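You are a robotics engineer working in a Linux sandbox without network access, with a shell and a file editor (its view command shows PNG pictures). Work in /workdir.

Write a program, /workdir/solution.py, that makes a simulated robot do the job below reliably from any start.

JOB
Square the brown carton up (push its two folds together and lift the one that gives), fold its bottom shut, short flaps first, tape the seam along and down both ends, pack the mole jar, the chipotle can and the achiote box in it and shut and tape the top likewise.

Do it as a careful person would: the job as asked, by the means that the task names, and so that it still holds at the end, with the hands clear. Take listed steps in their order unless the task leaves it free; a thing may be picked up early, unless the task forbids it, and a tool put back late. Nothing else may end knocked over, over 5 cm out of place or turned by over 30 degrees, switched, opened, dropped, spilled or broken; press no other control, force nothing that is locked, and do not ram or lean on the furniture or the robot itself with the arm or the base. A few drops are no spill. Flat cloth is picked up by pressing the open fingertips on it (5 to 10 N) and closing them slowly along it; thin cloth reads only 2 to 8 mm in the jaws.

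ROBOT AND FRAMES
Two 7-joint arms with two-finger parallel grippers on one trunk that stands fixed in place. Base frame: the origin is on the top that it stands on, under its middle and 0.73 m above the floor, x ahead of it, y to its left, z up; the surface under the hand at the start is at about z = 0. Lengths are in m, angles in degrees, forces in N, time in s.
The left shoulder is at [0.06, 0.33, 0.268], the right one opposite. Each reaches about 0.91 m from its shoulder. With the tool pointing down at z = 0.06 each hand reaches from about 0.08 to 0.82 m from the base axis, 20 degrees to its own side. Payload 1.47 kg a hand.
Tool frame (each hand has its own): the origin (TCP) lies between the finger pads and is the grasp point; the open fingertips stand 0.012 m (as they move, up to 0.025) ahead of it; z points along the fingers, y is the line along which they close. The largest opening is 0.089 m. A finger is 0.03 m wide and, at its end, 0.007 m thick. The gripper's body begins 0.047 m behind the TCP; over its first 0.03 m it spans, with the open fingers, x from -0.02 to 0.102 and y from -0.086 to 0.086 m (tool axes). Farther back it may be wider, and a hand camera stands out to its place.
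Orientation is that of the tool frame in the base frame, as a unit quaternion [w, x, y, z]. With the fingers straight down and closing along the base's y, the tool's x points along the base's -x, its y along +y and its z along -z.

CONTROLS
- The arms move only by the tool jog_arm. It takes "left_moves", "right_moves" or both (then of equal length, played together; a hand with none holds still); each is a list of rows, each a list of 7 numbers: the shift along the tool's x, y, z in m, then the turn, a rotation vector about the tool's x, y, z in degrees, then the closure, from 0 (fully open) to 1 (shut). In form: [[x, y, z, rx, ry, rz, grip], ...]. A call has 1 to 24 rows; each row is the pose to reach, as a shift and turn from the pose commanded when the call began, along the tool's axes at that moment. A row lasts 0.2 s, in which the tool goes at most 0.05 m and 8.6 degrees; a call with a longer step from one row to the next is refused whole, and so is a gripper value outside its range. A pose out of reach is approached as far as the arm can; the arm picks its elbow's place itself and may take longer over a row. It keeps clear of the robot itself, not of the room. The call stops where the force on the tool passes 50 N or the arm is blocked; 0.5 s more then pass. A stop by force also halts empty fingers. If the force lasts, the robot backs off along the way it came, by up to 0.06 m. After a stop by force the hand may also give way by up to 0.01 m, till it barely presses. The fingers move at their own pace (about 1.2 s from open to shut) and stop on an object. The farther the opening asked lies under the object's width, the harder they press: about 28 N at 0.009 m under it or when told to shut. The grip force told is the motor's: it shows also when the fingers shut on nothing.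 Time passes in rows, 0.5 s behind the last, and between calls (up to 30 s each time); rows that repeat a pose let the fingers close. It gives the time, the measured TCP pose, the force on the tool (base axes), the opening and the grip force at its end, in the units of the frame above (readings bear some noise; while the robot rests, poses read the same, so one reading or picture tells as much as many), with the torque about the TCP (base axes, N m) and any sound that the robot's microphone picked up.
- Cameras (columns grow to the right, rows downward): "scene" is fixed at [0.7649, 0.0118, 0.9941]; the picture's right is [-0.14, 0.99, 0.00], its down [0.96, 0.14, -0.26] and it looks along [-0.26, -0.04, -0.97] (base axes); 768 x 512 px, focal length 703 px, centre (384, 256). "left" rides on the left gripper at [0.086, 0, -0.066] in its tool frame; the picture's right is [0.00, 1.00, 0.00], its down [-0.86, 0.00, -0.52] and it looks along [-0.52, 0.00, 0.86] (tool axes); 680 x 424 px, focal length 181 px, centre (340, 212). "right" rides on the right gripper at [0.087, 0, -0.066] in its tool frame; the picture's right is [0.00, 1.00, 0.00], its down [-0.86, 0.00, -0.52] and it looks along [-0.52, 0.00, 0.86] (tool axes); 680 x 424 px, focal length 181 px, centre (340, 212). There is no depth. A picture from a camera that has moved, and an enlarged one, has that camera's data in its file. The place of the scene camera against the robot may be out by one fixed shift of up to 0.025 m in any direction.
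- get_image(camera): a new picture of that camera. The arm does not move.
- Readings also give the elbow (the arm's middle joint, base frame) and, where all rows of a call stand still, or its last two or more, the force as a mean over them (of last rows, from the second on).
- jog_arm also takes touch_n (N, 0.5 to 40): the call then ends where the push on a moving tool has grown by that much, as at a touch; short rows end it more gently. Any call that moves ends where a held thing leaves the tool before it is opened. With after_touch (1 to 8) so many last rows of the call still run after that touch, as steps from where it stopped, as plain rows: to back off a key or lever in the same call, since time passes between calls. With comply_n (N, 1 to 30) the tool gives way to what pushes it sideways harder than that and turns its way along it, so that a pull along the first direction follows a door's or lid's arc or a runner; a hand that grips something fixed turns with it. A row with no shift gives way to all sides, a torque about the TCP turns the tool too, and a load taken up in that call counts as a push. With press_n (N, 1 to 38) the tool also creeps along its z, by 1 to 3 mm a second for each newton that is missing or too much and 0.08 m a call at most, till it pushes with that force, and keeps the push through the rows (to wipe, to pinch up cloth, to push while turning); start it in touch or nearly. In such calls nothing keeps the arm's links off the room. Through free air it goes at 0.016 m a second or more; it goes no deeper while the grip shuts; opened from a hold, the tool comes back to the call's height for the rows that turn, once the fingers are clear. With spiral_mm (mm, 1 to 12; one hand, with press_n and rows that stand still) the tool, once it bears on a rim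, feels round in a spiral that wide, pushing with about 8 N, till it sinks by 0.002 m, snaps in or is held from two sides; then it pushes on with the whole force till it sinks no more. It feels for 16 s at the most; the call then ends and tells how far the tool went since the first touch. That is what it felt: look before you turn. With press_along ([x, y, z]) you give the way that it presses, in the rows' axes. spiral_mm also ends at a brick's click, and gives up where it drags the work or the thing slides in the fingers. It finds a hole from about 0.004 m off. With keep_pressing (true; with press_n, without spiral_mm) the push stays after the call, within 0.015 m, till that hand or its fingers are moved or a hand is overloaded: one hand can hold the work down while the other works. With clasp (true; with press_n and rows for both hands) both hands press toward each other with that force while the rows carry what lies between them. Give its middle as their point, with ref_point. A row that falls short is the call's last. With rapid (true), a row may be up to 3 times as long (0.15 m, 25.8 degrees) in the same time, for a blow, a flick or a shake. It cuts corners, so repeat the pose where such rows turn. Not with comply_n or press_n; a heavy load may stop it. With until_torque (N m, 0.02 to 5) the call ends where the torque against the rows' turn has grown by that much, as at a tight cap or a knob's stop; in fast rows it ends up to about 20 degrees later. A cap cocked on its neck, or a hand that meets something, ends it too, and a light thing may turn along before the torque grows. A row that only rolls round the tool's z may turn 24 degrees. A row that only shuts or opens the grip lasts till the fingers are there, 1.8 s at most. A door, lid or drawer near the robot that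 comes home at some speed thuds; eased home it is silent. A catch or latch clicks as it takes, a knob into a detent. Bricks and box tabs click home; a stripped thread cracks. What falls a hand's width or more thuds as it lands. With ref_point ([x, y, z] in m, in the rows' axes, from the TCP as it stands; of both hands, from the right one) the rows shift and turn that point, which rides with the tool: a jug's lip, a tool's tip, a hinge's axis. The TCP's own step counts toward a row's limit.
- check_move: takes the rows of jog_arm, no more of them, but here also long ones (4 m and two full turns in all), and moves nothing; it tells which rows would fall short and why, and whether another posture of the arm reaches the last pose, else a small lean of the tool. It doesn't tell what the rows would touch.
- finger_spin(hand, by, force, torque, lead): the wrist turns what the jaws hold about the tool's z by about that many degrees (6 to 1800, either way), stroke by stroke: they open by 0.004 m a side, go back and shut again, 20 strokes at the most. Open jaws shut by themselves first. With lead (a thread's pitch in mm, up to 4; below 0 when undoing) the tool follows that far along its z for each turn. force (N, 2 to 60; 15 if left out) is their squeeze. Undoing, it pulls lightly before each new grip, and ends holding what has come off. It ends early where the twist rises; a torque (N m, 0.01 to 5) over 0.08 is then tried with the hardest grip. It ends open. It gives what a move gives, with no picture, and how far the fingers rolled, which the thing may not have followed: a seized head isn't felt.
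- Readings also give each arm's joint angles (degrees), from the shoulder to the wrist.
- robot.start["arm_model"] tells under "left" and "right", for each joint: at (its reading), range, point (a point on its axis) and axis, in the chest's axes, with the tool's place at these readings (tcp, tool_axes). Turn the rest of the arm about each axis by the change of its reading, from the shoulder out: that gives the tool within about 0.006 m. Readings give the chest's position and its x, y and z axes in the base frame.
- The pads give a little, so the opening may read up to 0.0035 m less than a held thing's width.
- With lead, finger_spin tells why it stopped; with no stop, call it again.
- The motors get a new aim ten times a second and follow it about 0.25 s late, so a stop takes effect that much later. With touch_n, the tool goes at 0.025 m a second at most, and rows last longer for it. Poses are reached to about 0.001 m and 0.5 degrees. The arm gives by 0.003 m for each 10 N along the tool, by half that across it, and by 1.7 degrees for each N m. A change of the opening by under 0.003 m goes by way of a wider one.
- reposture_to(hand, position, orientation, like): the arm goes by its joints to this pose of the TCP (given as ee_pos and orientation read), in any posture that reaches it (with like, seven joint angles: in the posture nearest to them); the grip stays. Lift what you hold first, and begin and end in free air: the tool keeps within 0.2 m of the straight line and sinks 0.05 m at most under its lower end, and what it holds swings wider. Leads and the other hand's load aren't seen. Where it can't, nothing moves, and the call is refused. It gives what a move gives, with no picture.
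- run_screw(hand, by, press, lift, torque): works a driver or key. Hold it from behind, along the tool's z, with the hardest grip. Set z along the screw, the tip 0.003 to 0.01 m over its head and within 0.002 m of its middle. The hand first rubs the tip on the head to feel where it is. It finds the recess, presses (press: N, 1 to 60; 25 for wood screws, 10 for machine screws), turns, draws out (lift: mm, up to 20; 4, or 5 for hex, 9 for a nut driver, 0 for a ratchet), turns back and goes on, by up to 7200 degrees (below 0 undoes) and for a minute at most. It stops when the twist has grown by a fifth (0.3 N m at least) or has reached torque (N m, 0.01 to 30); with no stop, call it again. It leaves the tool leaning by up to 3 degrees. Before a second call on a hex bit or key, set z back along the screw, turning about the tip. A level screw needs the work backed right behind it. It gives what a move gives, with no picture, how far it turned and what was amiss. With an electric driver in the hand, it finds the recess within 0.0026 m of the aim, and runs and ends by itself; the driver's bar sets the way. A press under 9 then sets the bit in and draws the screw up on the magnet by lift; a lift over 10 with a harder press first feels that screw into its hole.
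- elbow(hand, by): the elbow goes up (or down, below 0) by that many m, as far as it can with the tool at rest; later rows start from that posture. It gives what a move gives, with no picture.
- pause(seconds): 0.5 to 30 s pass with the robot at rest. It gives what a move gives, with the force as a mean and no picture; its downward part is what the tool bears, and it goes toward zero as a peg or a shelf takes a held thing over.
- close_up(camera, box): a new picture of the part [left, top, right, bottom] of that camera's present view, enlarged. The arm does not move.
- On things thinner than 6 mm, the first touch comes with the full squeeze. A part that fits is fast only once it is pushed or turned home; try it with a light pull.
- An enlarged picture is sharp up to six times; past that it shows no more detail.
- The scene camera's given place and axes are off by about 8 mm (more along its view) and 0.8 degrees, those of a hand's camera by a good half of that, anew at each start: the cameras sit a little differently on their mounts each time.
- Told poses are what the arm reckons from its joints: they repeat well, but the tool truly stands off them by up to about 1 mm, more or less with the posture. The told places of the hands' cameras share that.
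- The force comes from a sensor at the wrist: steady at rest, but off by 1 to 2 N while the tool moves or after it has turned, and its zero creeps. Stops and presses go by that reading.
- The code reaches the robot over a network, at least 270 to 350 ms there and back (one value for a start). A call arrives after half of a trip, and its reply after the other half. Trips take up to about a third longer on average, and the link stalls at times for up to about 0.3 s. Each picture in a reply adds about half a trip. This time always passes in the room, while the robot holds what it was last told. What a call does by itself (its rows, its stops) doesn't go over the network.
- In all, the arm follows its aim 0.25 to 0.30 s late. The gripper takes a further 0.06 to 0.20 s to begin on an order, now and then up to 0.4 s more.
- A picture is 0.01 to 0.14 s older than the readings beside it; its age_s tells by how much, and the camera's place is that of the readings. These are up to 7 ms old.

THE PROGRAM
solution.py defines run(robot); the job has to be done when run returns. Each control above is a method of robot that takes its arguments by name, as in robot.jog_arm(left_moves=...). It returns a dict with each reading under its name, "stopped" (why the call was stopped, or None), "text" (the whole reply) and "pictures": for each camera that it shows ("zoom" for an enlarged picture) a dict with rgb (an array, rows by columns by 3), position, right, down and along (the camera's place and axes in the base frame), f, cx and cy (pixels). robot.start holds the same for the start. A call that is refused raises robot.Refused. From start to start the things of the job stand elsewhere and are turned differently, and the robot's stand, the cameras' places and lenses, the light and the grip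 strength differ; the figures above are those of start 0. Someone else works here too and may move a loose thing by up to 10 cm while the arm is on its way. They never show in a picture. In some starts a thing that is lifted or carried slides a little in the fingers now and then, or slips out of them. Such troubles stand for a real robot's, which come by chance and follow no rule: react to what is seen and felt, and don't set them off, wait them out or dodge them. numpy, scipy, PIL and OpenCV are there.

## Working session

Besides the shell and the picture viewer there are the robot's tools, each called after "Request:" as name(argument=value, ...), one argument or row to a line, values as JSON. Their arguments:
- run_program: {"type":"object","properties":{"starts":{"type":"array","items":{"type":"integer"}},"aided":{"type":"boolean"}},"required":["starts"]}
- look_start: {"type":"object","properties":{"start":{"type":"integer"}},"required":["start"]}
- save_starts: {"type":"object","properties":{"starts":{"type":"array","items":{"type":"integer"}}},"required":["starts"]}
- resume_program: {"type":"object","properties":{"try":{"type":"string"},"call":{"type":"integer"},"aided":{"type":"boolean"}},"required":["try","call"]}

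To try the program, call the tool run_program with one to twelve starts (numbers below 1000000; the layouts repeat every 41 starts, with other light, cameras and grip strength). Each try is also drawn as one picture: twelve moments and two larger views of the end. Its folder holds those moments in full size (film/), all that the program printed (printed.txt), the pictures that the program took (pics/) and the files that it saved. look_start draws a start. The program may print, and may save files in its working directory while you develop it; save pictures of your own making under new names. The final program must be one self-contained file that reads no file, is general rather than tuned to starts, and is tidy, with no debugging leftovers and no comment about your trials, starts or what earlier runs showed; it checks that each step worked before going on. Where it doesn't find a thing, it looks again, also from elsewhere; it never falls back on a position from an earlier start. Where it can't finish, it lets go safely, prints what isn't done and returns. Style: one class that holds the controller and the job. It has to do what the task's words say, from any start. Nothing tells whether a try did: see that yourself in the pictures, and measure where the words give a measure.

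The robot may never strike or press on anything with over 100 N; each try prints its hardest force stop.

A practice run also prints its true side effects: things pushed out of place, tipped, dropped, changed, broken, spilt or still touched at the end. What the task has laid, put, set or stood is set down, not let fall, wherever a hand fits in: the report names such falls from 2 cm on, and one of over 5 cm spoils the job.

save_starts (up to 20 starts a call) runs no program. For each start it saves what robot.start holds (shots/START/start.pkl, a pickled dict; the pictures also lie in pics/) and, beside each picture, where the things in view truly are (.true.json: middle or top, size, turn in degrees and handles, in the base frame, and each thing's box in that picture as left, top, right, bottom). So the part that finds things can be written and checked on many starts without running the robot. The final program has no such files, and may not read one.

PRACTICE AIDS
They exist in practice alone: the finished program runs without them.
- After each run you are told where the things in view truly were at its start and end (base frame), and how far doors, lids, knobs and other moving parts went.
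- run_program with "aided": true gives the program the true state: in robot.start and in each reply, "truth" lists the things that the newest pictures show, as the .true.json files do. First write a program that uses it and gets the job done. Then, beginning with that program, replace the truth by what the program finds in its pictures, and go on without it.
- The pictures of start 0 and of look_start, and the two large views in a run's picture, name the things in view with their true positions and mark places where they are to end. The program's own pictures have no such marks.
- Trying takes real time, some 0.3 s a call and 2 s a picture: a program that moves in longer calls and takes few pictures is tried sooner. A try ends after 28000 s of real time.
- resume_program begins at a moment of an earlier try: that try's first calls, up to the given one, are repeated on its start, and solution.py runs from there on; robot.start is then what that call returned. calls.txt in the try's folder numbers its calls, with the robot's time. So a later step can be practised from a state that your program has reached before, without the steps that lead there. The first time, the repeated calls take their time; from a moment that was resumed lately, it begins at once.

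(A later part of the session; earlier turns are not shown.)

```bash
cd /workdir && sed -n 330,800p src/e_job.py
```

```text
            raise Trouble("something is in the way of a short flap")
        self.move(steps[-3:], step=0.015)
        self.call("pause", seconds=0.5)
        self.show("shorts %.1f %.1f" % tuple(norm(pushes[h] - self.force(h)) for h in HANDS))  # DEV
        if min(norm(pushes[h] - self.force(h)) for h in HANDS) < 0.8:
            raise Trouble("a hand has missed its short flap")
        self.form = "low trough" if self.upright else "tall trough"

    def fold_short_flaps(self):
        """Folds the short flaps in, then creases them so far that they spring back to level."""
        if "trough" not in self.form:
            self.bend_short_flaps(0, 115, 0.062, 1)
        self.bend_short_flaps(65, 150, 0.076, 15)

    def hold_pose(self, pose, rise=0.0, opened=1.0):
        """The left hand with a finger on each long flap or, before it has opened, with both on the far one."""
        middle, along, across = axes_of(pose, left=True)
        point = middle + 0.05 * along + 0.03 * (1 - opened) * across + (self.deck() + rise) * UP
        return poke(point, along, 42, 1 - 0.7 * opened, edge=0.015)

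    def long_flap_way(self, pose, _=None):
        middle, along, across = axes_of(pose, left=True)

        def step(angle, off=0.0, rise=0.0):
            off += CARD / 2 + 0.007 * cos(angle)
            radius = np.interp(angle, (30, 90), (0.064, 0.057))
            out, up = FLANK - CARD / 2 - radius * sin(angle) + off * cos(angle), radius * cos(angle) + off * sin(angle) + rise
            return {h: poke(middle + s * along + SIDE[h] * out * across + (self.deck() - CARD / 2 + up) * UP, SIDE[h] * along, 42, edge=0.015)
                    for h, s in zip(HANDS, (0.05, -0.004))}

        steps = [step(0, 0.03, 0.05), step(0, 0.022)] + [step(a, -0.004 * sin(a)) for a in range(0, 91, 10)]
        return steps + [{"left": self.hold_pose(pose), "right": moved(steps[-1]["right"], 0.06 * UP - 0.03 * along)}]

    def fold_long_flaps(self):
        """Bends both long flaps in and leaves the left hand holding them down."""
        steps = self.approach("carton", self.long_flap_way)[0]
        pose = self.pose["carton"]
        self.come_down(steps[1])
        if not self.move(steps[2:-1], step=0.008, touch_n=18):
            self.show("jam")  # DEV
            self.move(steps[4::-1], step=0.015)
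            self.bend_short_flaps(65, 155, 0.076, 30)
            raise Trouble("the long flaps catch on the short ones")
        self.show("longs")  # DEV
        self.form = "low" if self.upright else "tall"
        self.note("carton", pose)
        along = axes_of(pose, left=True)[1]
        for opened in (0.25, 0.5, 0.75, 1):
            place, R, grip = self.hold_pose(pose, 0.003 * opened - 0.001, opened)
            self.go("left", (place, rot(along, 5) @ R, grip))
        self.go("left", self.hold_pose(pose, -0.007), step=0.002, turn=2)
        self.holding_down = True
        self.shift("right", 0.02 * UP, step=0.005)
        self.go("right", steps[-1]["right"])
        if not 4 < self.force("left")[2] < 25:
            self.let_go()
            raise Trouble("the left hand does not hold the long flaps down")
        self.show("held")  # DEV

    def hold_down(self):
        self.approach("carton", lambda pose, _: [{"left": self.hold_pose(pose, rise)} for rise in (0.08, 0)])
        self.come_down({"left": self.hold_pose(self.pose["carton"], 0.012)}, 5)
        if self.go("left", self.hold_pose(self.pose["carton"], -0.01), step=0.004, touch_n=5):
            raise Trouble("the left hand has missed the carton")
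        self.holding_down = True

    def bear_down(self):
        """Brings the left hand to the height at which it presses the long flaps flat."""
        self.shift("left", (self.hold_pose(self.pose["carton"], -0.007)[0] - self.aim["left"][0]) * UP, step=0.003)
        print("bear", self.force("left"))  # DEV

    def let_go(self):
        along = axes_of(self.pose["carton"], left=True)[1]
        self.holding_down = False
        self.go("left", moved(self.aim["left"], 0.025 * UP), moved(self.aim["left"], 0.08 * UP + 0.1 * along + 0.05 * X + 0.05 * Y))

    # -------------------------------------------------------------- taping

    def gun_grasp(self, pose, tilt, onward=False):
        """The hand at the gun's handle with a tilt, lifting it and, if onward, going straight on to lay a strip."""
        place = placed(as_it_lies(vec(GUN_GRIP - 0.02 * (self.lie == "upside down"), 0, 0.029), self.lie), pose) + 0.008 * UP
        way = [(place + rise * UP, frame(-UP, -axes_of(pose)[1]) @ rot(Y, -tilt), 0.35) for rise in (0, 0.08)]
        return way + onward * [step["right"] for step in self.strip_way(self.pose["carton"])]

    def hold_for_gun(self, holds, enough):
        """The first of the holds (tilt, onward) that suits the gun where it lies, and its mark."""
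        return self.choose(self.gun_way, holds, ("tape gun", "carton", "table"), enough=enough)

    def gun_way(self, hold):
        return [{"right": w} for w in self.gun_grasp(self.pose["tape gun"], *hold)]

    @staticmethod
    def somersault(pose, _=None):
        """The way of a hand that takes the gun by its handle's end, swings it through below and lays it on its other side."""
        track = ((-0.03, 0, 0.027, 0, 0), (0.02, 0, 0.32, 0, 0), (0.05, -0.008, 0.33, 60, 12), (0.05, -0.008, 0.29, 60, 12),
                 *((0.29 * cos(a) - 0.03 - a / 2500, 0.06 * cos(a) - 0.03, 0.29 * sin(a) + 0.037 * cos(a), 8 + 0.85 * a, 12)
                   for a in (60, 45, 30, 15, 0)))
        return [(placed(vec(*place), pose), rot(UP, turn) @ frame(-UP, -axes_of(pose)[1]) @ rot(Y, lean), 0.35) for *place, lean, turn in track]

    def fetch_gun(self):
        """Moves the fallen gun to where there is room to work with it."""
        spots = [vec(x, self.home["tape gun"][0][1] + y, 180) for x in (0.58, 0.63, 0.68) for y in (0, -0.04, 0.04)]
        spot = self.choose(lambda pose: [{"right": w} for w in self.somersault(pose)], spots, ("tape gun", "table"))[0]
        self.take_gun(CARRYING)
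        self.set_down("right", spot, self.gun_grasp(spot, self.gun_tilt)[0])

    def gun_astray(self, points):
        """How far these points of the gun lie from their place."""
        return norm(placed(points, self.pose["tape gun"]) - placed(points, self.home["tape gun"][0])).max()

    def right_the_gun(self):
        """Looks how the fallen gun lies, draws it into reach and turns it the right way up."""
        def push(pose, lean):
            return [{"right": poke(placed(vec(HUB[0], y, z), pose), X, lean)} for y, z in ((0.07, 0.17), (0.06, 0.085), (-0.03, 0.085))]

        def draw_in(pose, option):
            top = placed(as_it_lies(HUB + 0.029 * UP, self.lie), pose) + 0.029 * UP
            by = (placed(HUB, self.home["tape gun"][0]) - top) * (1, 1, 0)
            return [poke(top + s * unit(by), rot(UP, option[0]) @ X, option[1], 0.45, edge=-0.015) for s in (0, min(norm(by), 0.18))]

        for _ in range(6):
            self.stand_back()
            self.find("tape gun")
            self.fence()
            if self.lie == "on edge":
                steps = self.approach("tape gun", push, (0, -20), ("scene", "right"))[0]
                self.come_down(steps[1])
                self.move(steps[2:], step=0.005, touch_n=6)
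                self.shift("right", 0.08 * UP)
            elif self.gun_astray(HUB) > 0.04 and self.hold_for_gun(CARRYING, 0.2)[1] < 0.2:
                self.slide("right", "tape gun", draw_in, list(product((0, 40, -40), (0, -15, -30))), 11)
            elif self.lie == "upside down":
                self.fetch_gun()
                self.take("right", "tape gun", self.somersault)
                self.go("right", *(moved(w, 0, 1.0) for w in self.somersault(self.pose["tape gun"])), step=0.015, turn=5)
                self.release("right", vec(*placed(0.22 * X, self.pose["tape gun"])[:2], 12), 0.35)
            else:
                return
        raise Trouble("the tape gun does not lie the right way up")

    def on_gun(self, point):
        """Where a point of the held gun is."""
        place, axes = self.measured("right")
        return place + axes @ rot(Y, self.gun_tilt) @ point

    def handle_width(self):
        """How wide the gun's red handle looks to the hand that holds it; this changes if it tilts in the fingers."""
        picture = self.robot.get_image(camera="right")["pictures"]["right"]
        view = View(picture, self.cameras["right"], np.zeros((0, 3)), np.zeros(0))
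        u, v = view.project(self.on_gun(vec(0.07, 0, -0.009)))[0].astype(int)
        return (view.colour("red")[v - 15:v + 15, u - 80:u + 80] > 0).sum(1).mean()

    def take_gun(self, holds):
        """Lifts the gun off the table and tells how wide its handle looked when it was gripped."""
        self.gun_tilt, _ = self.take("right", "tape gun", lambda pose, hold: self.gun_grasp(pose, *hold),
                                     lambda _: self.hold_for_gun(holds, 0.22)[:1])
        gripped = self.handle_width()
        self.shift("right", 0.08 * UP, step=0.012)
        return gripped

    def return_gun(self):
        """Lays the gun back in its place, also if it has fallen."""
        if "tape gun" in self.home and not self.held:
            self.right_the_gun()
            if self.gun_astray(vec(0 * HUB, 2 * HUB)) > 0.02:
                self.take_gun(CARRYING)
        if self.held:
            self.put_back("right")

    def bring_gun(self):
        """Brings the gun to the start of a strip, and looks how it then lies in the fingers."""
        self.gun_tilt = self.taping_tilt
        gripped = self.take_gun([(self.gun_tilt, True)] + [(tilt, False) for tilt in TAPING_TILTS if tilt <= self.gun_tilt])
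        self.reach(self.strip_way(self.pose["carton"]))
        tilt = (43 - 1.25 * self.gun_tilt) * (self.handle_width() / max(gripped, 1) - 1.015)
        print("handle %.1f" % tilt)  # DEV
        if abs(tilt) > 8:
            raise Trouble("the tape gun has slid in the fingers")
        self.gun_tilt += tilt

    def roller_at(self, along_seam, height, pose=None):
        """The right hand with the gun upright and its roller at this place over the carton's middle line."""
        middle, along, across = axes_of(self.pose["carton"] if pose is None else pose, left=True)
        R = rot(across, 8) @ frame(across, UP)
        return middle + along_seam * along + (self.deck() + height) * UP - R @ ROLLER, R @ rot(Y, -self.gun_tilt), 1.0

    def strip_way(self, pose, _=None):
        wall, low = -END - ROLLER_RADIUS, -0.05 if self.upright else -0.056
        track = (wall - 0.04, low), (wall - 0.005, low), (wall, 0.02), (0.035, 0.012), (0.045, 0.055), (wall - 0.045, 0.05)
        return [{"right": self.roller_at(*w, pose)} for w in track + track[:1]]

    def roll(self, by, press, newtons, rest, give, most):
        """Presses the roller on the carton and rolls it on, as long as the carton is not pushed away."""
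        if not self.press("right", press, newtons, rest, give, most):
            raise Trouble("the roller does not bear on the carton")
        self.shift("right", by, step=0.0045)
        print("roll", (self.force("right") - rest).round(1), len(self.sounds))  # DEV
        if (rest - self.force("right")) @ unit(by) > 4:
            self.shift("right", -0.01 * unit(by) - 0.01 * press)
            raise Trouble("the roller has caught on something")

    def lay_strip(self):
        """Rolls tape up the carton's right end and along the seam to past its middle, and draws the gun off."""
        (middle, along, _), steps = axes_of(self.pose["carton"], left=True), self.strip_way(self.pose["carton"])
        rest, self.sounds = self.force("right"), []
        self.move(steps[1:2], step=0.015)
        for most in (0.04, 0.006):
            self.roll((0.0195 if self.upright else 0.0225) * UP, along, 5.1, rest, 0.002, most)
        self.press("right", along, 5.1, rest, 0.002, 0.006)
        wall = (self.on_gun(ROLLER) - middle) @ along
        print("wall", wall + END + ROLLER_RADIUS)  # DEV
        hop = (-0.006, -0.008), (0, 0.026), (0.024, 0.025), (0.028, 0.017)
        self.go("right", *(self.roller_at(wall + on, height) for on, height in hop), step=0.012)
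        self.roll(0.04 * along, -UP, 7, rest, 0.0006, 0.035)
        if "rip" not in self.sounds:
            raise Trouble("no tape comes off the roll")
        self.let_go()
        for _ in range(2):
            self.roll(0.05 * along, -UP, 7, rest, 0.0006, 0.01)
        self.new_strip = True
        self.move(steps[-3:], step=0.03)

    def face_the_end(self):
        """Takes the right hand to where its camera sees the carton's right end and its seam."""
        def way(roll):
            middle, along, _ = axes_of(self.pose["carton"], left=True)
            return [{"right": poke(middle - (END + 0.03) * along + (self.deck() + 0.05) * UP, -along, 12, 0.0, rot(along, -roll))}]

        self.reach(way(self.choose(way, ROLLS, ("carton",))[0]))

    def check_strip(self):
        """Looks whether the tape's colour shows all along the strip, on both sides of the seam."""
        self.face_the_end()
        views = self.find("carton")
        middle, along, across = axes_of(self.pose["carton"], left=True)
        wall = [middle - END * along + (self.deck() - down) * UP for down in (0.05, 0.032, 0.012)]
        top = [middle + s * along + self.deck() * UP for s in np.arange(-0.112, 0.015, 0.02)]
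        points, shows = np.array(wall + top)[:, None, None] + vec((-0.012, -0.042), (0.012, 0.042))[..., None] * across, 0
        for view in views:
            tones = np.mean([view.sample(points + d * across) for d in (-0.003, 0, 0.003)], 0)
            contrast = np.nan_to_num(np.abs(tones[:, :, 0] - tones[:, :, 1])[..., :2].sum(-1))
            contrast[:len(wall)] *= (view.place - middle) @ along < -END - 0.03
            shows = np.maximum(shows, contrast)
        print("tape", np.int32(100 * shows.min(1)))  # DEV
        self.new_strip = False
        if shows.min() < 0.09:
            raise Trouble("the tape has not stuck all along")

    def tape_half(self):
        if not self.new_strip:
            self.return_gun()
            if self.holding_down:
                self.face_the_end()
                self.find("carton")
            else:
                self.hold_down()
            self.bear_down()
            self.bring_gun()
            self.lay_strip()
        self.return_gun()
        self.check_strip()
        self.taped_at = self.pose["carton"][2]

    def set_for_tape(self, near, *needs):
        """Sets the carton for a strip, if possible where the gun has a straight way to it; near picks which way round."""
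        self.gun_tilt = self.taping_tilt = self.hold_for_gun([(tilt, False) for tilt in TAPING_TILTS], 0.42)[0][0]
        goal, mark = self.best_place(TAPING, (lambda _, hold: self.gun_way(hold)[1:], [(self.gun_tilt, True)]), *needs)
        if mark < 0.25:
            goal = self.best_place(TAPING, (self.strip_way, [None]), *needs)[0]
        self.swivel(goal + (0, 0, 180 * round((near - goal[2]) / 180)))

    def face_the_gun(self):
        self.set_for_tape(self.pose["carton"][2], (self.long_flap_way, [None]), (partial(self.short_flap_way, 0, 150, 0.07), (0, 12, 24)))

    def turn_round(self):
        self.set_for_tape(self.taped_at - 180)
```

```bash
cd /workdir && cat src/f_pack.py; diff -r src_068 src_069 | head -200
```

```text
    # ------------------------------------------------------------- packing

    @staticmethod
    def goods_grasp(name, point, out, play, lean=None, roll=0):
        """The left hand at a thing that stands at a point, with its camera toward out and its fingers this much wider."""
        height, offset, usual = GRASPS[name]
        lean = usual if lean is None else lean
        return (point + offset * out + (height + 0.02 * abs(sin(roll))) * UP, rot(out, roll) @ frame(-UP * cos(lean) - out * sin(lean), out),
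                1 - (WIDTHS[name] + play) / OPENING if play else 1.0)

    @staticmethod
    def berth(name, pose):
        """Where a thing is to stand, and the side for the hand's camera.

        The three stand in a row across the middle, where the short flaps pass them when they are creased."""
        middle, along, across = axes_of(pose, left=True)
        side = {"mole jar": 1, "chipotle can": -1}.get(name)
        return (middle + 0.054 * side * across, -side * across) if side else (middle + 0.009 * along, -along)

    def pick(self, name):
        def way(pose, option):
            roll, onward, turn = option
            grasp = self.goods_grasp(name, vec(*pose[:2], 0), rot(UP, turn + pose[2] * boxy) @ X, 0.024, roll=roll)
            return [grasp] + onward * [moved(grasp, 0.215 * UP), *(step["left"] for step in self.stow_way(name, self.pose["carton"]))]

        boxy, toward = name == "achiote box", heading(self.berth(name, self.pose["carton"])[1])
        turns = (0, 180) if boxy else [toward + turn for turn in sorted(range(-180, 180, 20), key=abs)]
        self.take("left", name, way, list(product((0, 14, -14) if boxy else (0,), (1, 0), turns)))
        self.shift("left", 0.1 * UP, step=0.015)

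    def stow_way(self, name, pose, _=None, play=0):
        """The way down into the carton. The box ends short of its berth, where the fingers have room beside it."""
        point, out = self.berth(name, pose)
        lean = GRASPS[name][2]
        track = (0.215, 0.018, 15 * (name == "mole jar")), (0.125, 0.014, 2), (0.085, 0.014, 2), (0.068, 0.003, lean), (0.026, 0, lean)
        if name == "achiote box":
            track = (0.215, -0.039, lean), (0.03, -0.039, lean)
        return [{"left": self.goods_grasp(name, point + off * out + rise * UP, out, play, tilt)} for rise, off, tilt in track]

    def leave_berth(self, name):
        """Lets go of a thing and takes the hand out of the carton."""
        steps = self.stow_way(name, self.pose["carton"], play=0.009)[::-1]
        print("set", self.aim["left"][0] - steps[0]["left"][0], self.force("left"))  # DEV
        self.held.pop("left", None)
        self.grip("left", steps[0]["left"][2])
        self.move(steps, step=0.015, turn=4)
        self.go("left", moved(self.aim["left"], 0.02 * UP, 0.0))

    def seen_inside(self, name):
        """How far from its berth a thing's top is seen in the carton."""
        views, top = self.find("carton")[1:2], SHAPES[name][-1:]
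        point, out = self.berth(name, self.pose["carton"])
        if name == "achiote box":
            views[0].hide(drum(0.032, 0.07, 0.074, self.berth("mole jar", self.pose["carton"])[0]))
        pose = search(views, top, *around((*point[:2], heading(out)), 0.09 if self.failures else 0.045, 0.015))
        self.report(name, pose, quality(views, top, pose)); print("berth", pose[:2] - point[:2])  # DEV
        if quality(views, top, pose) < 0.45:
            raise Trouble(f"the {name} is not to be seen in the carton")
        return vec(*pose[:2], 0) - point

    def nudge(self, name, off):
        """Grips a thing where it stands in the carton and slides it to its berth: the box in short hops."""
        hops = int(np.ceil(norm(off) / 0.021)) if name == "achiote box" else 1
        steps = self.stow_way(name, self.pose["carton"] + off / hops, play=0.012)
        low = moved(steps[-1]["left"], -0.024 * UP)
        for step in steps:
            self.come_down(step)
        for _ in range(hops):
            self.grip("left", low[2])
            self.come_down({"left": low})
            self.grip("left", 1.0)
            self.shift("left", 0.002 * UP - off / hops, step=0.004, touch_n=6)
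        self.leave_berth(name)

    def stow(self, name):
        self.set_for(PACKING, *((partial(self.stow_way, other), [None]) for other in GOODS if other in self.pose))
        self.pick(name)
        steps = self.approach("carton", partial(self.stow_way, name))[0]
        if not self.move(steps[1:], step=0.008, turn=3, touch_n=4):
            self.show("blocked")  # DEV
            raise Trouble(f"the {name} does not go in")
        if self.shift("left", -0.036 * UP, step=0.002, touch_n=4):
            raise Trouble(f"the {name} does not reach the bottom")
        self.leave_berth(name)

    def pack(self, name):
        """Puts a thing in the carton, unless it has fallen into it, and sees that it stands in its berth."""
        if name in self.pose and (not self.failures or self.attempt(f"find the {name} on the table", partial(self.find, name))):
            self.stow(name)
        else:
            self.reach(self.stow_way(name, self.pose["carton"], play=0.03)[:1])
        for _ in range(4):
            off = self.seen_inside(name)
            self.things.pop(name, None)
            self.pose.pop(name, None)
            if norm(off) < 0.009:
                return
            self.nudge(name, off)
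        raise Trouble(f"the {name} does not stay in its place in the carton")

    # ------------------------------------------------------------- the job

    def steps(self):
        def shut(side):
            return [(f"set the carton straight to shut its {side}", self.face_the_gun),
                    (f"fold the short {side} flaps", self.fold_short_flaps), (f"fold the long {side} flaps", self.fold_long_flaps),
                    (f"tape the first half of the {side} seam", self.tape_half), ("turn the carton round", self.turn_round),
                    (f"tape the second half of the {side} seam", self.tape_half)]

        return [("find the things", self.survey), ("square the carton", self.square), ("stand it bottom up", partial(self.tip_over, 0, "tube")),
                *shut("bottom"), ("lay it on its side", partial(self.tip_over, 1, "lying")), ("stand it upright", partial(self.tip_over, 2, "open")),
                *((f"pack the {name}", partial(self.pack, name)) for name in GOODS), *shut("top"), ("take the hands away", self.stand_back)]

    def back_off(self, for_good=False):
        """Lifts the hands off the work and puts back what they hold."""
        if "carton" in self.pose:
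            self.note("carton", self.pose["carton"])
        self.holding_down &= not for_good
        for hand in HANDS[self.holding_down:]:
            for _ in range(4):
                if self.hand_gap(hand, [self.aim[hand]], ("leaflet", "room")) < 0.02:
                    self.shift(hand, 0.05 * UP, step=0.01, touch_n=15)
        for hand in list(self.held):
            self.put_back(hand)

    def attempt(self, text, *actions):
        """Tells whether the actions have worked."""
        try:
            for action in actions:
                action()
        except (Trouble, self.robot.Refused) as trouble:
            print(f"Trying to {text}: {trouble}.")
            self.trouble(text, trouble)  # DEV
            return False
        return True

    def do_job(self):
        steps = self.steps()
        for number, (text, step) in enumerate(steps):
            if not self.begin(number, text): continue  # DEV
            for self.failures in range(TRIES):
                if self.attempt(text, step):
                    break
                self.attempt("back off", partial(self.back_off, self.failures == TRIES - 1))
            else:
                self.attempt("take the hands away", self.stand_back)
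                print("Not done: " + "; ".join(text for text, _ in steps[number:]) + ".")
                return
        print("The carton is packed, and taped shut at the bottom and the top.")


def run(robot):
    Packer(robot).do_job()
diff -r src_068/b_sight.py src_069/b_sight.py
261c261
< TAPING_TILTS, CARRYING = (18, 14, 10, 5, 0, -6, -12), [(tilt, False) for tilt in (0, -6, -12, -24, 10)]
---
> TAPING_TILTS, CARRYING = (18, 14, 10, 5, 0, -6, -12, -17), [(tilt, False) for tilt in (0, -6, -12, -24, 10)]
diff -r src_068/c_motion.py src_069/c_motion.py
17,18c17,19
<         self.free = -0.6, 0.46  # between these y the table is known to be free of the room
<         self.table_end = None  # how far out the carton's middle may stand
---
>         self.facing = np.eye(3)  # the table's axes: out toward its edge, to the left and up
>         self.free = -0.6, 0.46  # how far to the right and left the table is known to be free of the room
>         self.table_end = None  # how far out on it the carton's middle may stand
304c305,308
<             mark, track = self.plan(hand, [step[hand] for step in steps], avoid)
---
>             for tries in (160, 900):
>                 mark, track = self.plan(hand, [step[hand] for step in steps], avoid, tries)
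>                 if mark > 0.15:
>                     break
diff -r src_068/d_find.py src_069/d_find.py
95c95,96
<             self.reach([{h: (vec(self.near_side(h), -0.08 + apart * SIDE[h], height), frame(ahead * X - UP, X), 0.0) for h in free}])
---
>             middle = 0.25 * self.facing[1, 0] - 0.08
>             self.reach([{h: (vec(self.near_side(h), middle + apart * SIDE[h], height), frame(ahead * X - UP, X), 0.0) for h in free}])
99c100,101
<         sides = [middle[1] + s * np.abs(R[1]) @ half for name, blocks in self.things.items()
---
>         out, aside, _ = self.facing.T
>         sides = [middle @ aside + s * np.abs(aside @ R) @ half for name, blocks in self.things.items()
102c104
<         back = min(-0.2, *(arm.points[0, 0] - 0.18 for arm in self.arm.values()))
---
>         back = min(-0.2, *(arm.points[0] @ out - 0.18 for arm in self.arm.values()))
104,108c106,108
<         self.things["room"] = [block((0.3, right - 0.1, 0.5), np.eye(3), (2, 0.2, 2)),
<                                block((0.3, left + 0.5, 0.07), np.eye(3), (1.4, 1, 0.2)),
<                                block((0.3, left + 0.56, 0.1), np.eye(3), (1.4, 1, 0.28)),
<                                block((0, 0, 0.5), np.eye(3), (0.08, 0.08, 1)),
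<                                block((back - 0.1, 0, 0.5), np.eye(3), (0.2, 3, 2))]
---
>         self.things["room"] = [block(self.facing @ middle, self.facing, size) for middle, size in (
>             ((0.3, right - 0.1, 0.5), (2, 0.2, 2)), ((0.3, left + 0.5, 0.07), (1.4, 1, 0.2)), ((0.3, left + 0.56, 0.1), (1.4, 1, 0.28)),
>             ((0, 0, 0.5), (0.08, 0.08, 1)), ((back - 0.1, 0, 0.5), (0.2, 3, 2)))]
145d144
<         self.table_end = pose[0] + 0.04
156a156,159
>         # The table stands square or cornerwise to the robot: the things on it tell which.
>         bearing = heading(sum(self.pose[name] for name in ("carton", "tape gun", "chipotle can")))
>         self.facing = rot(UP, 45 * round((bearing + 8) / 45))
>         self.table_end = (pose @ self.facing)[0] + 0.04
187c190
<         return max(pose[0] - self.table_end, 0) + sum(
---
>         return max((pose @ self.facing)[0] - self.table_end, 0) + sum(
197,198c200,201
<             out = pose[0] + 0.45 * abs(cos(pose[2])) if headings is TAPING else 0
<             return abs(far - 0.58) + 0.2 * abs(pose[1]) + 3 * self.crowding(pose) + out
---
>             out, aside, turn = pose @ self.facing
>             return abs(far - 0.58) + 0.2 * abs(aside) + 3 * self.crowding(pose) + (out + 0.45 * abs(cos(turn))) * (headings is TAPING)
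201,203c204,207
<         for (rank, turn), y, margin in product(enumerate(headings), np.arange(-0.21, 0.1, 0.03), (0.015, 0.04, 0.075, 0.11)):
<             pose = self.off_leaflet(vec(0.43 + margin, y, now[2] + wrap(turn - now[2], 180)), margin)
<             places.append((cost(pose) + 0.012 * rank, pose))
---
>         for (rank, turn), y, margin in product(enumerate(headings), np.arange(-0.21, 0.1, 0.03), (0.015, 0.04, 0.075, 0.11, 0.15)):
>             pose = self.off_leaflet(self.facing @ vec(0.43 + margin, y, now[2] + wrap(turn - now[2], 180)), margin)
>             if gap_to_blocks(self.rim(pose), 0, self.blocks(("carton", "table", "leaflet"))) > 0.015:
>                 places.append((cost(pose) + 0.012 * rank, pose))
208c212
<         for pose in places if headings is TAPING else places[:9] + places[9:60:3]:
---
>         for number, pose in enumerate(places if headings is TAPING else places[:9] + places[9::3]):
213c217
<             if best > (0.4 if headings is TAPING else 0.5):
---
>             if best > (0.4 if headings is TAPING else 0.5 if number < 26 else 0.3):
diff -r src_068/e_job.py src_069/e_job.py
55,56c55,56
<     def slide(self, name, way, options, newtons):
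<         """Presses the right hand's fingertips on a thing and slides it over the table. way(pose, option) gives their first and last pose."""
---
>     def slide(self, hand, name, way, options, newtons):
>         """Presses a hand's fingertips on a thing and slides it over the table. way(pose, option) gives their first and last pose."""
59c59
<             return [{"right": w} for w in (moved(first, (0.18 - first[0][2]) * UP), moved(first, 0.01 * UP), last)]
---
>             return [{hand: w} for w in (moved(first, (0.18 - first[0][2]) * UP), moved(first, 0.01 * UP), last)]
63c63
<         if not self.press("right", -UP, newtons, self.force("right"), 0.0005, 0.025):
---
>         if not self.press(hand, -UP, newtons, self.force(hand), 0.0005, 0.025):
65,66c65,66
<         self.go("right", moved(end["right"], (self.aim["right"][0] - end["right"][0]) * UP), step=0.008, turn=2, touch_n=14)
<         self.shift("right", 0.08 * UP)
---
>         self.go(hand, moved(end[hand], (self.aim[hand][0] - end[hand][0]) * UP), step=0.008, turn=2, touch_n=14)
>         self.shift(hand, 0.08 * UP)
91c91
<         """Slides the flat carton aside if the fingers have no room at its folds."""
---
>         """Slides the flat carton round if it lies too far askew, and aside if the fingers have no room at its folds."""
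100a101
>         askew = wrap(now[2] - 90, 180)
102c103,105
<         if room(now) > 0.004:
---
>         if abs(askew) > 45:
>             now = now + (0, 0, 22 * np.sign(askew) - askew)
>         elif room(now) > 0.004:
106,107c109,110
<         print("drag", goal - now, room(goal))  # DEV
<         self.slide("carton", way, [goal], 7)
---
>         print("drag", goal - now, room(goal))  # DEV DRY
>         self.slide("left" if now[1] > 0.1 else "right", "carton", way, [goal], 7)
270a274
>         out, aside, _ = goal @ self.facing
276,277c280,281
<             for aside, x in product((0, 0.04, -0.04, 0.08, 0.12), (goal[0], 0.52, goal[0] + 0.04, goal[0] + 0.09)) if not last else ():
<                 stop = self.off_leaflet(vec(min(x, max(goal[0], self.table_end)), goal[1] + aside, 90 + 45 * np.sign(lead) - skew))
---
>             for y, x in product((0, 0.04, -0.04, 0.08, 0.12), (out, 0.52, out + 0.04, out + 0.09)) if not last else ():
>                 stop = self.off_leaflet(self.facing @ vec(min(x, max(out, self.table_end)), aside + y, 90 + 45 * np.sign(lead) - skew))
390d393
<         self.go("left", self.hold_pose(self.pose["carton"], -0.007), step=0.003)
392a396,400
>     def bear_down(self):
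>         """Brings the left hand to the height at which it presses the long flaps flat."""
>         self.shift("left", (self.hold_pose(self.pose["carton"], -0.007)[0] - self.aim["left"][0]) * UP, step=0.003)
>         print("bear", self.force("left"))  # DEV
> 
452c460
<                 self.slide("tape gun", draw_in, list(product((0, 40, -40), (0, -15, -30))), 11)
---
>                 self.slide("right", "tape gun", draw_in, list(product((0, 40, -40), (0, -15, -30))), 11)
577a586
>             self.bear_down()
```

```bash
cd /workdir && cat src/c_motion.py
```

```text
class Packer:
    """Drives both arms and does the job."""

    def __init__(self, robot):
        self.robot, self.reply = robot, robot.start
        self.rng = np.random.default_rng(0)
        self.arm = {h: Arm(robot.start["arm_model"][h], np.array(robot.start["chest position"])) for h in HANDS}
        self.aim = {h: (*self.measured(h), 0.0) for h in HANDS}  # commanded place, axes and grip
        self.held = {}  # hand: the name of what it holds
        self.home = {}  # name: the pose that a thing was first taken from, and the hand's pose to set it there
        self.things = {}  # name: obstacle blocks
        self.pose = {}  # name: x, y and heading
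        self.form = "flat"  # the carton's shape
        self.upright = False  # whether its top is up
        self.facing = np.eye(3)  # the table's axes: out toward its edge, to the left and up
        self.free = -0.6, 0.46  # how far to the right and left the table is known to be free of the room
        self.table_end = None  # how far out on it the carton's middle may stand
        self.taped_at = None  # the carton's heading when the last strip was laid
        self.new_strip = False  # whether a strip has been laid and not yet looked at
        self.lie = "tape gun"  # how the gun lies on the table
        self.gun_tilt = 0.0  # how far the gun is tilted in the fingers
        self.taping_tilt = 0.0  # the tilt for which the carton has been set
        self.failures = 0  # how often the present step has gone wrong
        self.holding_down = False  # whether the left hand presses on the carton
        self.sounds = []
        self.cameras = {"left": new_camera(1), "right": new_camera(1), "scene": new_camera(0.5)}

    # ------------------------------------------------------------ readings

    def measured(self, hand):
        w, x, y, z = self.reply[hand + "_orientation"]
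        return np.array(self.reply[hand + "_ee_pos"]), Rotation.from_quat([x, y, z, w]).as_matrix()

    def joints(self, hand):
        return np.array(self.reply[hand + "_joint angles"])

    def force(self, hand):
        return np.array(self.reply.get(hand + "_mean force", self.reply[hand + "_wrist_force"]))

    def width(self, hand):
        return self.reply[hand + "_gripper_width"]

    def tool_balls(self, hand, grip):
        """Balls round a hand and what it holds, in its tool frame."""
        load = np.reshape(LOADS.get(self.held.get(hand), ()), (-1, 4))
        if hand == "right":
            load[:, :3] = load[:, :3] @ rot(Y, self.gun_tilt).T
        return np.vstack([hand_balls(grip), load])

    def check_held(self):
        for hand, name in self.held.items():
            if self.width(hand) < WIDTHS[name] - 0.008 or self.reply[hand + "_gripper_force"] < 6:
                self.call("pause", seconds=2)
                if self.width(hand) < WIDTHS[name] - 0.008:
                    del self.held[hand]
                    self.note(name, self.pose[name])
                    raise Trouble(f"the {name} has slipped from the fingers")

    # -------------------------------------------------------------- moving

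    def move(self, steps, step=0.04, turn=7.5, **options):
        """Plays steps {hand: (place, axes, grip)} one after the other. Tells whether they ran to their end."""
        rows, last = [], dict(self.aim)
        for goals in steps:
            n = max(steps_between(last[h], goal, step, turn) for h, goal in goals.items())
            rows += [dict(zip(goals, row)) for row in zip(*(between(last[h], goal, n) for h, goal in goals.items()))]
            last.update(goals)
        while rows:
            batch, before = rows[:int(np.ceil(len(rows) / np.ceil(len(rows) / 22)))], dict(self.aim)
            moves = {}
            for h in batch[0]:
                self.guard(h, [row[h] for row in batch])
                p0, R0, _ = self.aim[h]
                moves[h + "_moves"] = [np.r_[R0.T @ (p - p0), rotvec(R0.T @ R), g].tolist() for p, R, g in (r[h] for r in batch)]
            self.call("jog_arm", **moves, **options)
            self.aim.update(batch[-1])
            stopped = self.reply["stopped"]
            if stopped:
                if "as much as" not in stopped: print("halt", stopped[8:100])  # DEV
                self.settle(before, batch[0])
            self.check_held()
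            if stopped:
                row = min(int(re.search(r"row (\d+)", stopped + "row 99")[1]), len(batch))
                return PARTED in stopped and self.move(rows[row - 1:], step, turn, **options)
            rows = rows[len(batch):]
            for h, (place, axes, grip) in batch[-1].items():
                (p, R), give = self.measured(h), norm(self.force(h))
                if norm(place - p) > 0.006 + 0.0012 * give or norm(rotvec(axes.T @ R)) > 3 + 0.4 * give:
                    print("astray", h, place - p, self.joints(h), self.reply["text"].split("time:")[0])  # DEV
                    self.aim[h], stopped = (p, R, grip), True
            if stopped:
                return False
        return True

    def call(self, control, **arguments):
        self.reply = getattr(self.robot, control)(**arguments)
        self.sounds += (self.reply.get("heard") or "").replace(",", " ").split()

    def settle(self, before, moving):
        """After a stop both hands stay where they are; the left one takes up its push on the carton again."""
        self.aim = {h: (*self.measured(h), self.aim[h][2]) for h in HANDS}
        if self.holding_down and "left" not in moving:
            self.move([{"left": before["left"]}])

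    def go(self, hand, *poses, **options):
        return self.move([{hand: pose} for pose in poses], **options)

    def shift(self, hand, by, **options):
        return self.go(hand, moved(self.aim[hand], by), **options)

    def grip(self, hand, closure):
        return self.go(hand, moved(self.aim[hand], 0, closure))

    def press(self, hand, way, newtons, rest, give, most):
        """Edges along a way till the push, over the force at rest, is as asked. give: metres for each newton."""
        gone = 0.0
        for _ in range(12):
            missing = newtons + (self.force(hand) - rest) @ way
            if abs(missing) < 0.3 + 0.08 * newtons:
                return True
            by = float(np.clip(missing * give, -0.008, min(0.008, most - gone)))
            gone += by
            if abs(by) < 1e-4 or not self.shift(hand, by * way, step=0.004):
                break
        return abs(missing) < 0.4 * newtons

    # ------------------------------------------------------------ planning

    def blocks(self, but=()):
        return [b for name, blocks in self.things.items() if name not in but for b in blocks]

    def body(self, hand, q, grip):
        """Centres and radii of the balls round an arm, its hand and its load."""
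        arm, tool = self.arm[hand], self.tool_balls(hand, grip)
        p, R = arm.pose(q)
        return (np.concatenate([arm.balls(q), p[:, None] + tool[:, :3] @ np.swapaxes(R, 1, 2)], 1),
                np.r_[arm.radii, tool[:, 3]])

    def standing(self, hand):
        centres, radii = self.body(hand, self.joints(hand)[None], self.aim[hand][2])
        return centres[0], radii

    def hand_gap(self, hand, path, but=(), avoid=None):
        """How near a hand and its load come to the things, and to the balls to avoid, along a path."""
        path = densify(path)
        tools = [self.tool_balls(hand, grip) for _, _, grip in path]
        centres = np.array([p + tool[:, :3] @ R.T for (p, R, _), tool in zip(path, tools)])
        gap = gap_to_blocks(centres, tools[0][:, 3], self.blocks(but)).min()
        return gap if avoid is None else min(gap, gap_to_balls(centres, tools[0][:, 3], *avoid).min() - 0.01)

    def follow(self, hand, q, path, avoid=None):
        """Tracks a path from each posture. Gives their marks (above 0: it can be done) and their tracks."""
        arm, tracks, worst, haste = self.arm[hand], [], np.zeros(len(q)), np.zeros(len(q))
        for p, R, _ in densify(path):
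            new, error = arm.solve(q, p, R, 3)
            worst, haste = np.maximum(worst, error / 0.004), np.maximum(haste, np.abs(new - q).max(1))
            tracks.append(new)
            q = new
        tracks = np.stack(tracks, 1)
        balls = arm.balls(tracks.reshape(-1, 7))
        gap = gap_to_blocks(balls, arm.radii, self.blocks())
        if avoid is not None:
            gap = np.minimum(gap, gap_to_balls(balls, arm.radii, *avoid) - 0.01)
        gap, slack = gap.reshape(len(q), -1).min(1), arm.slack(tracks).min(1)
        mark = np.minimum.reduce([(gap - 0.005) / 0.05, (slack - 3) / 25, (45 - haste) / 28]).clip(None, 1)
        return np.where(worst > 1, np.minimum(mark, 0) - np.log(np.maximum(worst, 1)), mark), tracks

    def explain(self, hand, track):  # DEV
        if track is None: return print(hand, "no posture")  # DEV
        arm = self.arm[hand]; G = {n: gap_to_blocks(arm.balls(track)[:, :, None], arm.radii[:, None], b).min(0) for n, b in self.things.items()}  # DEV
        n = min(G, key=lambda n: G[n].min())  # DEV
        print(hand, n, "gap %.3f ball %d slack %.0f haste %.0f" % (G[n].min(), G[n].argmin(), arm.slack(track).min(), np.abs(np.diff(track, axis=0)).max(initial=0)), track[arm.slack(track).argmin()].round())  # DEV
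    def guard(self, hand, rows):
        """Refuses rows that would run the arm into something."""
        arm = self.arm[hand]
        track = self.follow(hand, self.joints(hand)[None], [self.aim[hand]] + rows[::-3][::-1])[1][0]
        gaps = gap_to_blocks(arm.balls(track), arm.radii, self.blocks())
        if gaps.min() < min(0, gaps[0] - 0.005):
            self.explain(hand, track)  # DEV
            raise Trouble(f"the {hand} arm would hit something")

    def plan(self, hand, path, avoid=None, tries=160):
        """The best posture to begin a path in: its mark and its track."""
        now = self.joints(hand)
        q = self.arm[hand].postures(path[0][0], path[0][1], now, self.rng, tries)
        if not len(q):
            return -9.0, None
        marks, tracks = self.follow(hand, q, path, avoid)
        elbow = self.arm[hand].balls(q)[:, 6, 2]
        far = 0.0004 * (1 + 2 * self.failures) * norm(q - now)
        best = np.argmax(np.minimum(marks, 0.3 + 0.25 * marks) - far + 0.6 * elbow - np.abs(q) @ AWKWARD - (marks < 0))
        return marks[best], tracks[best]

    def route(self, hand, goal, margin=0.03):
        """Postures by which an arm gets to a goal through free air, with this margin or, failing that, a smaller one."""
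        arm, grip, start = self.arm[hand], self.aim[hand][2], self.joints(hand)
        blocks, other, own = self.blocks(), self.standing(OTHER[hand]), len(ARM_BALLS)

        def gaps(q):
            centres, radii = self.body(hand, q, grip)
            foot = [block(arm.points[0] - 0.15 * UP, np.eye(3), (0.11, 0.11, 0.3))]
            return np.minimum.reduce([gap_to_blocks(centres, radii, blocks), gap_to_balls(centres, radii, *other) - 0.01,
                                      gap_to_blocks(centres[:, own - 4:], radii[own - 4:], foot),
                                      gap_to_balls(centres[:, own - 3:], radii[own - 3:], centres[:, :7], radii[:7]),
                                      gap_to_balls(centres[:, own + 1:], radii[own + 1:], centres[:, 7:12], radii[7:12]) + 0.01])

        ends = gaps(np.array([start, goal])) - 0.003

        def free(a, b):
            q = np.linspace(a, b, int(np.abs(b - a).max() / 3) + 2)
            need = np.minimum(margin, np.minimum(ends[0] + 0.0005 * norm(q - start), ends[1] + 0.0005 * norm(q - goal)))
            return (gaps(q) >= need).all()

        def chain(tree, k):
            return [] if k < 0 else chain(tree, tree[k][1]) + [tree[k][0]]

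        if hand not in self.held and free(start, goal):
            return [goal]
        line = np.linspace(start, goal, 5)
        p, R = arm.pose(line)
        for rise in (0, 0.04, 0.08, 0.13):  # the tool keeps over the straight line, and as low as it can
            places = np.linspace(p[0], p[-1], 5) + rise * vec(0, 0.8, 1, 0.8, 0)[:, None] * UP
            way = arm.solve(line, places, R, 8, turned=False)[0]
            if arm.slack(way[1:-1]).min() > 5 and all(map(free, way, way[1:])):
                return way[1:]
        trees = [(start, -1)], [(goal, -1)]
        for tree in trees:  # straight up is the likeliest way out
            p, R = arm.pose(tree[0][0][None])
            for rise in (0.06, 0.13, 0.22):
                q = arm.solve(tree[-1][0][None], p[0] + rise * UP, R[0], 8)[0][0]
                if q[3] > 35 and free(tree[-1][0], q):
                    tree.append((q, len(tree) - 1))
        pairs = sorted(product(range(len(trees[0])), range(len(trees[1]))), key=max)
        for attempt in range(int(4.5 / margin)):
            for i, j in pairs:
                if free(trees[0][i][0], trees[1][j][0]):
                    way, short = chain(trees[0], i) + chain(trees[1], j)[::-1], []
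                    while len(way) > 1:
                        way = way[next(k for k in range(len(way) - 1, 0, -1) if k == 1 or free(way[0], way[k])):]
                        short.append(way[0])
                    return short
            side, pairs = attempt % 2, []
            target = start + (goal - start) * self.rng.random() + self.rng.normal(0, 20 + attempt / 25, 7)
            target = np.clip(target, arm.range[0] + 8, arm.range[1] - 8)
            k = int(np.argmin([norm(q - target) for q, _ in trees[side]]))
            origin = trees[side][k][0]
            q = origin + (target - origin) * min(1, self.rng.uniform(20, 90) / norm(target - origin))
            if q[3] > 35 and free(origin, q):
                trees[side].append((q, k))
                mate = int(np.argmin([norm(w - q) for w, _ in trees[1 - side]]))
                pairs = [(mate, len(trees[1]) - 1) if side else (len(trees[0]) - 1, mate)]
        if margin > 0.005:
            return self.route(hand, goal, margin / 2)
        print("route", start.round(), goal.round(), ends, len(trees[0]), len(trees[1]))  # DEV
        raise Trouble(f"there is no free way for the {hand} arm")

    def swing(self, hand, q, depth=0):
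        """Goes to a posture along the straight line between the joint angles."""
        way = np.linspace(self.joints(hand), q, 15)
        p, R = self.arm[hand].pose(way)
        bulge = norm(p - np.linspace(p[0], p[-1], 15)).max()
        short = np.ptp(way, axis=0).max() < (45 if hand in self.held else 100)
        if depth >= 3 or (short and bulge < 0.12 and p[:, 2].min() > min(p[0, 2], p[-1, 2]) - 0.03):
            try:
                before = dict(self.aim)
                self.call("reposture_to", hand=hand, position=p[-1].tolist(), like=q.tolist(),
                          orientation=np.roll(Rotation.from_matrix(R[-1]).as_quat(), 1).tolist())
                self.aim[hand], stopped = (*self.measured(hand), self.aim[hand][2]), self.reply["stopped"]
                if np.abs(q - self.joints(hand)).max() > 8 or stopped: print("swing", hand, q.round(), self.joints(hand), stopped)  # DEV
                if stopped:
                    self.settle(before, [hand])
                self.check_held()
                if not stopped:
                    return
                if PARTED not in stopped or depth > 4:
                    raise Trouble(f"the {hand} arm was stopped on its way")
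            except self.robot.Refused as refusal:
                print("refused", hand, depth, q.round(), refusal)  # DEV
                if depth >= 3:
                    if not self.go(hand, *[(a, b, self.aim[hand][2]) for a, b in zip(p[2::3], R[2::3])]):
                        raise Trouble(f"the {hand} arm cannot get on")
                    return
        self.swing(hand, (self.joints(hand) + q) / 2, depth + 1)
        self.swing(hand, q, depth + 1)

    def glide(self, hand, path):
        """Takes a load to the start of a path along straight lines. Tells whether the arm can go that way."""
        now, goal, other = self.aim[hand], path[0], self.standing(OTHER[hand])
        high = [moved(w, (max(now[0][2], goal[0][2]) - w[0][2]) * UP) for w in (now, *between(now, goal, 2))]
        for lead in ([now, goal], [now, high[1], goal], [now, *high, goal]):
            if self.hand_gap(hand, lead, avoid=other) > 0.002 and self.follow(hand, self.joints(hand)[None], lead + path, other)[0][0] > 0.15:
                return self.go(hand, *lead[1:], step=0.03)
        print("no glide", hand)  # DEV
        return False

    def reach(self, steps):
        """Brings the hands to the first of the steps, in postures that suit all of them."""
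        goals = {}
        for hand in steps[0]:
            if hand in self.held and self.glide(hand, [step[hand] for step in steps]):
                return
            avoid = None if OTHER[hand] in steps[0] else self.standing(OTHER[hand])
            for tries in (160, 900):
                mark, track = self.plan(hand, [step[hand] for step in steps], avoid, tries)
                if mark > 0.15:
                    break
            if mark < 0.4: print("reach", round(mark, 2), end=" "); self.explain(hand, track)  # DEV
            if mark < -0.1:
                raise Trouble(f"the {hand} arm has no room to work")
            goals[hand] = track[0]

        def room(hand):
            return gap_to_balls(*self.body(hand, goals[hand][None], 0), *self.standing(OTHER[hand]))[0]

        for hand in sorted(goals, key=room, reverse=True):
            for q in self.route(hand, goals[hand]):
                self.swing(hand, q)
        self.move(steps[:1])

    def choose(self, way, options, but=("carton", "table"), best=-np.inf, first=None, enough=ROOMY):
        """The first option whose way leaves hands and arms enough room, or else the one that leaves most, and its mark.

        With first, the hands' room counts in only so many steps."""
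        choice = None
        for option in options:
            steps = way(option)
            paths = {hand: [step[hand] for step in steps] for hand in steps[0]}
            mark = min(self.hand_gap(hand, path[:first], but) for hand, path in paths.items()) / 0.02
            for hand, path in paths.items():
                if mark > best:
                    mark = min(mark, self.plan(hand, path, tries=40)[0])
            if mark > best:
                best, choice = mark, option
            if best > enough:
                break
        return choice, best

    def least_mark(self, needs, best):
        """The least of the marks for each (way, options); it is only worked out as long as it is over best."""
        mark = np.inf
        for way, options in needs:
            if mark > best:
                mark = min(mark, self.choose(way, options, best=best)[1])
        return mark
```

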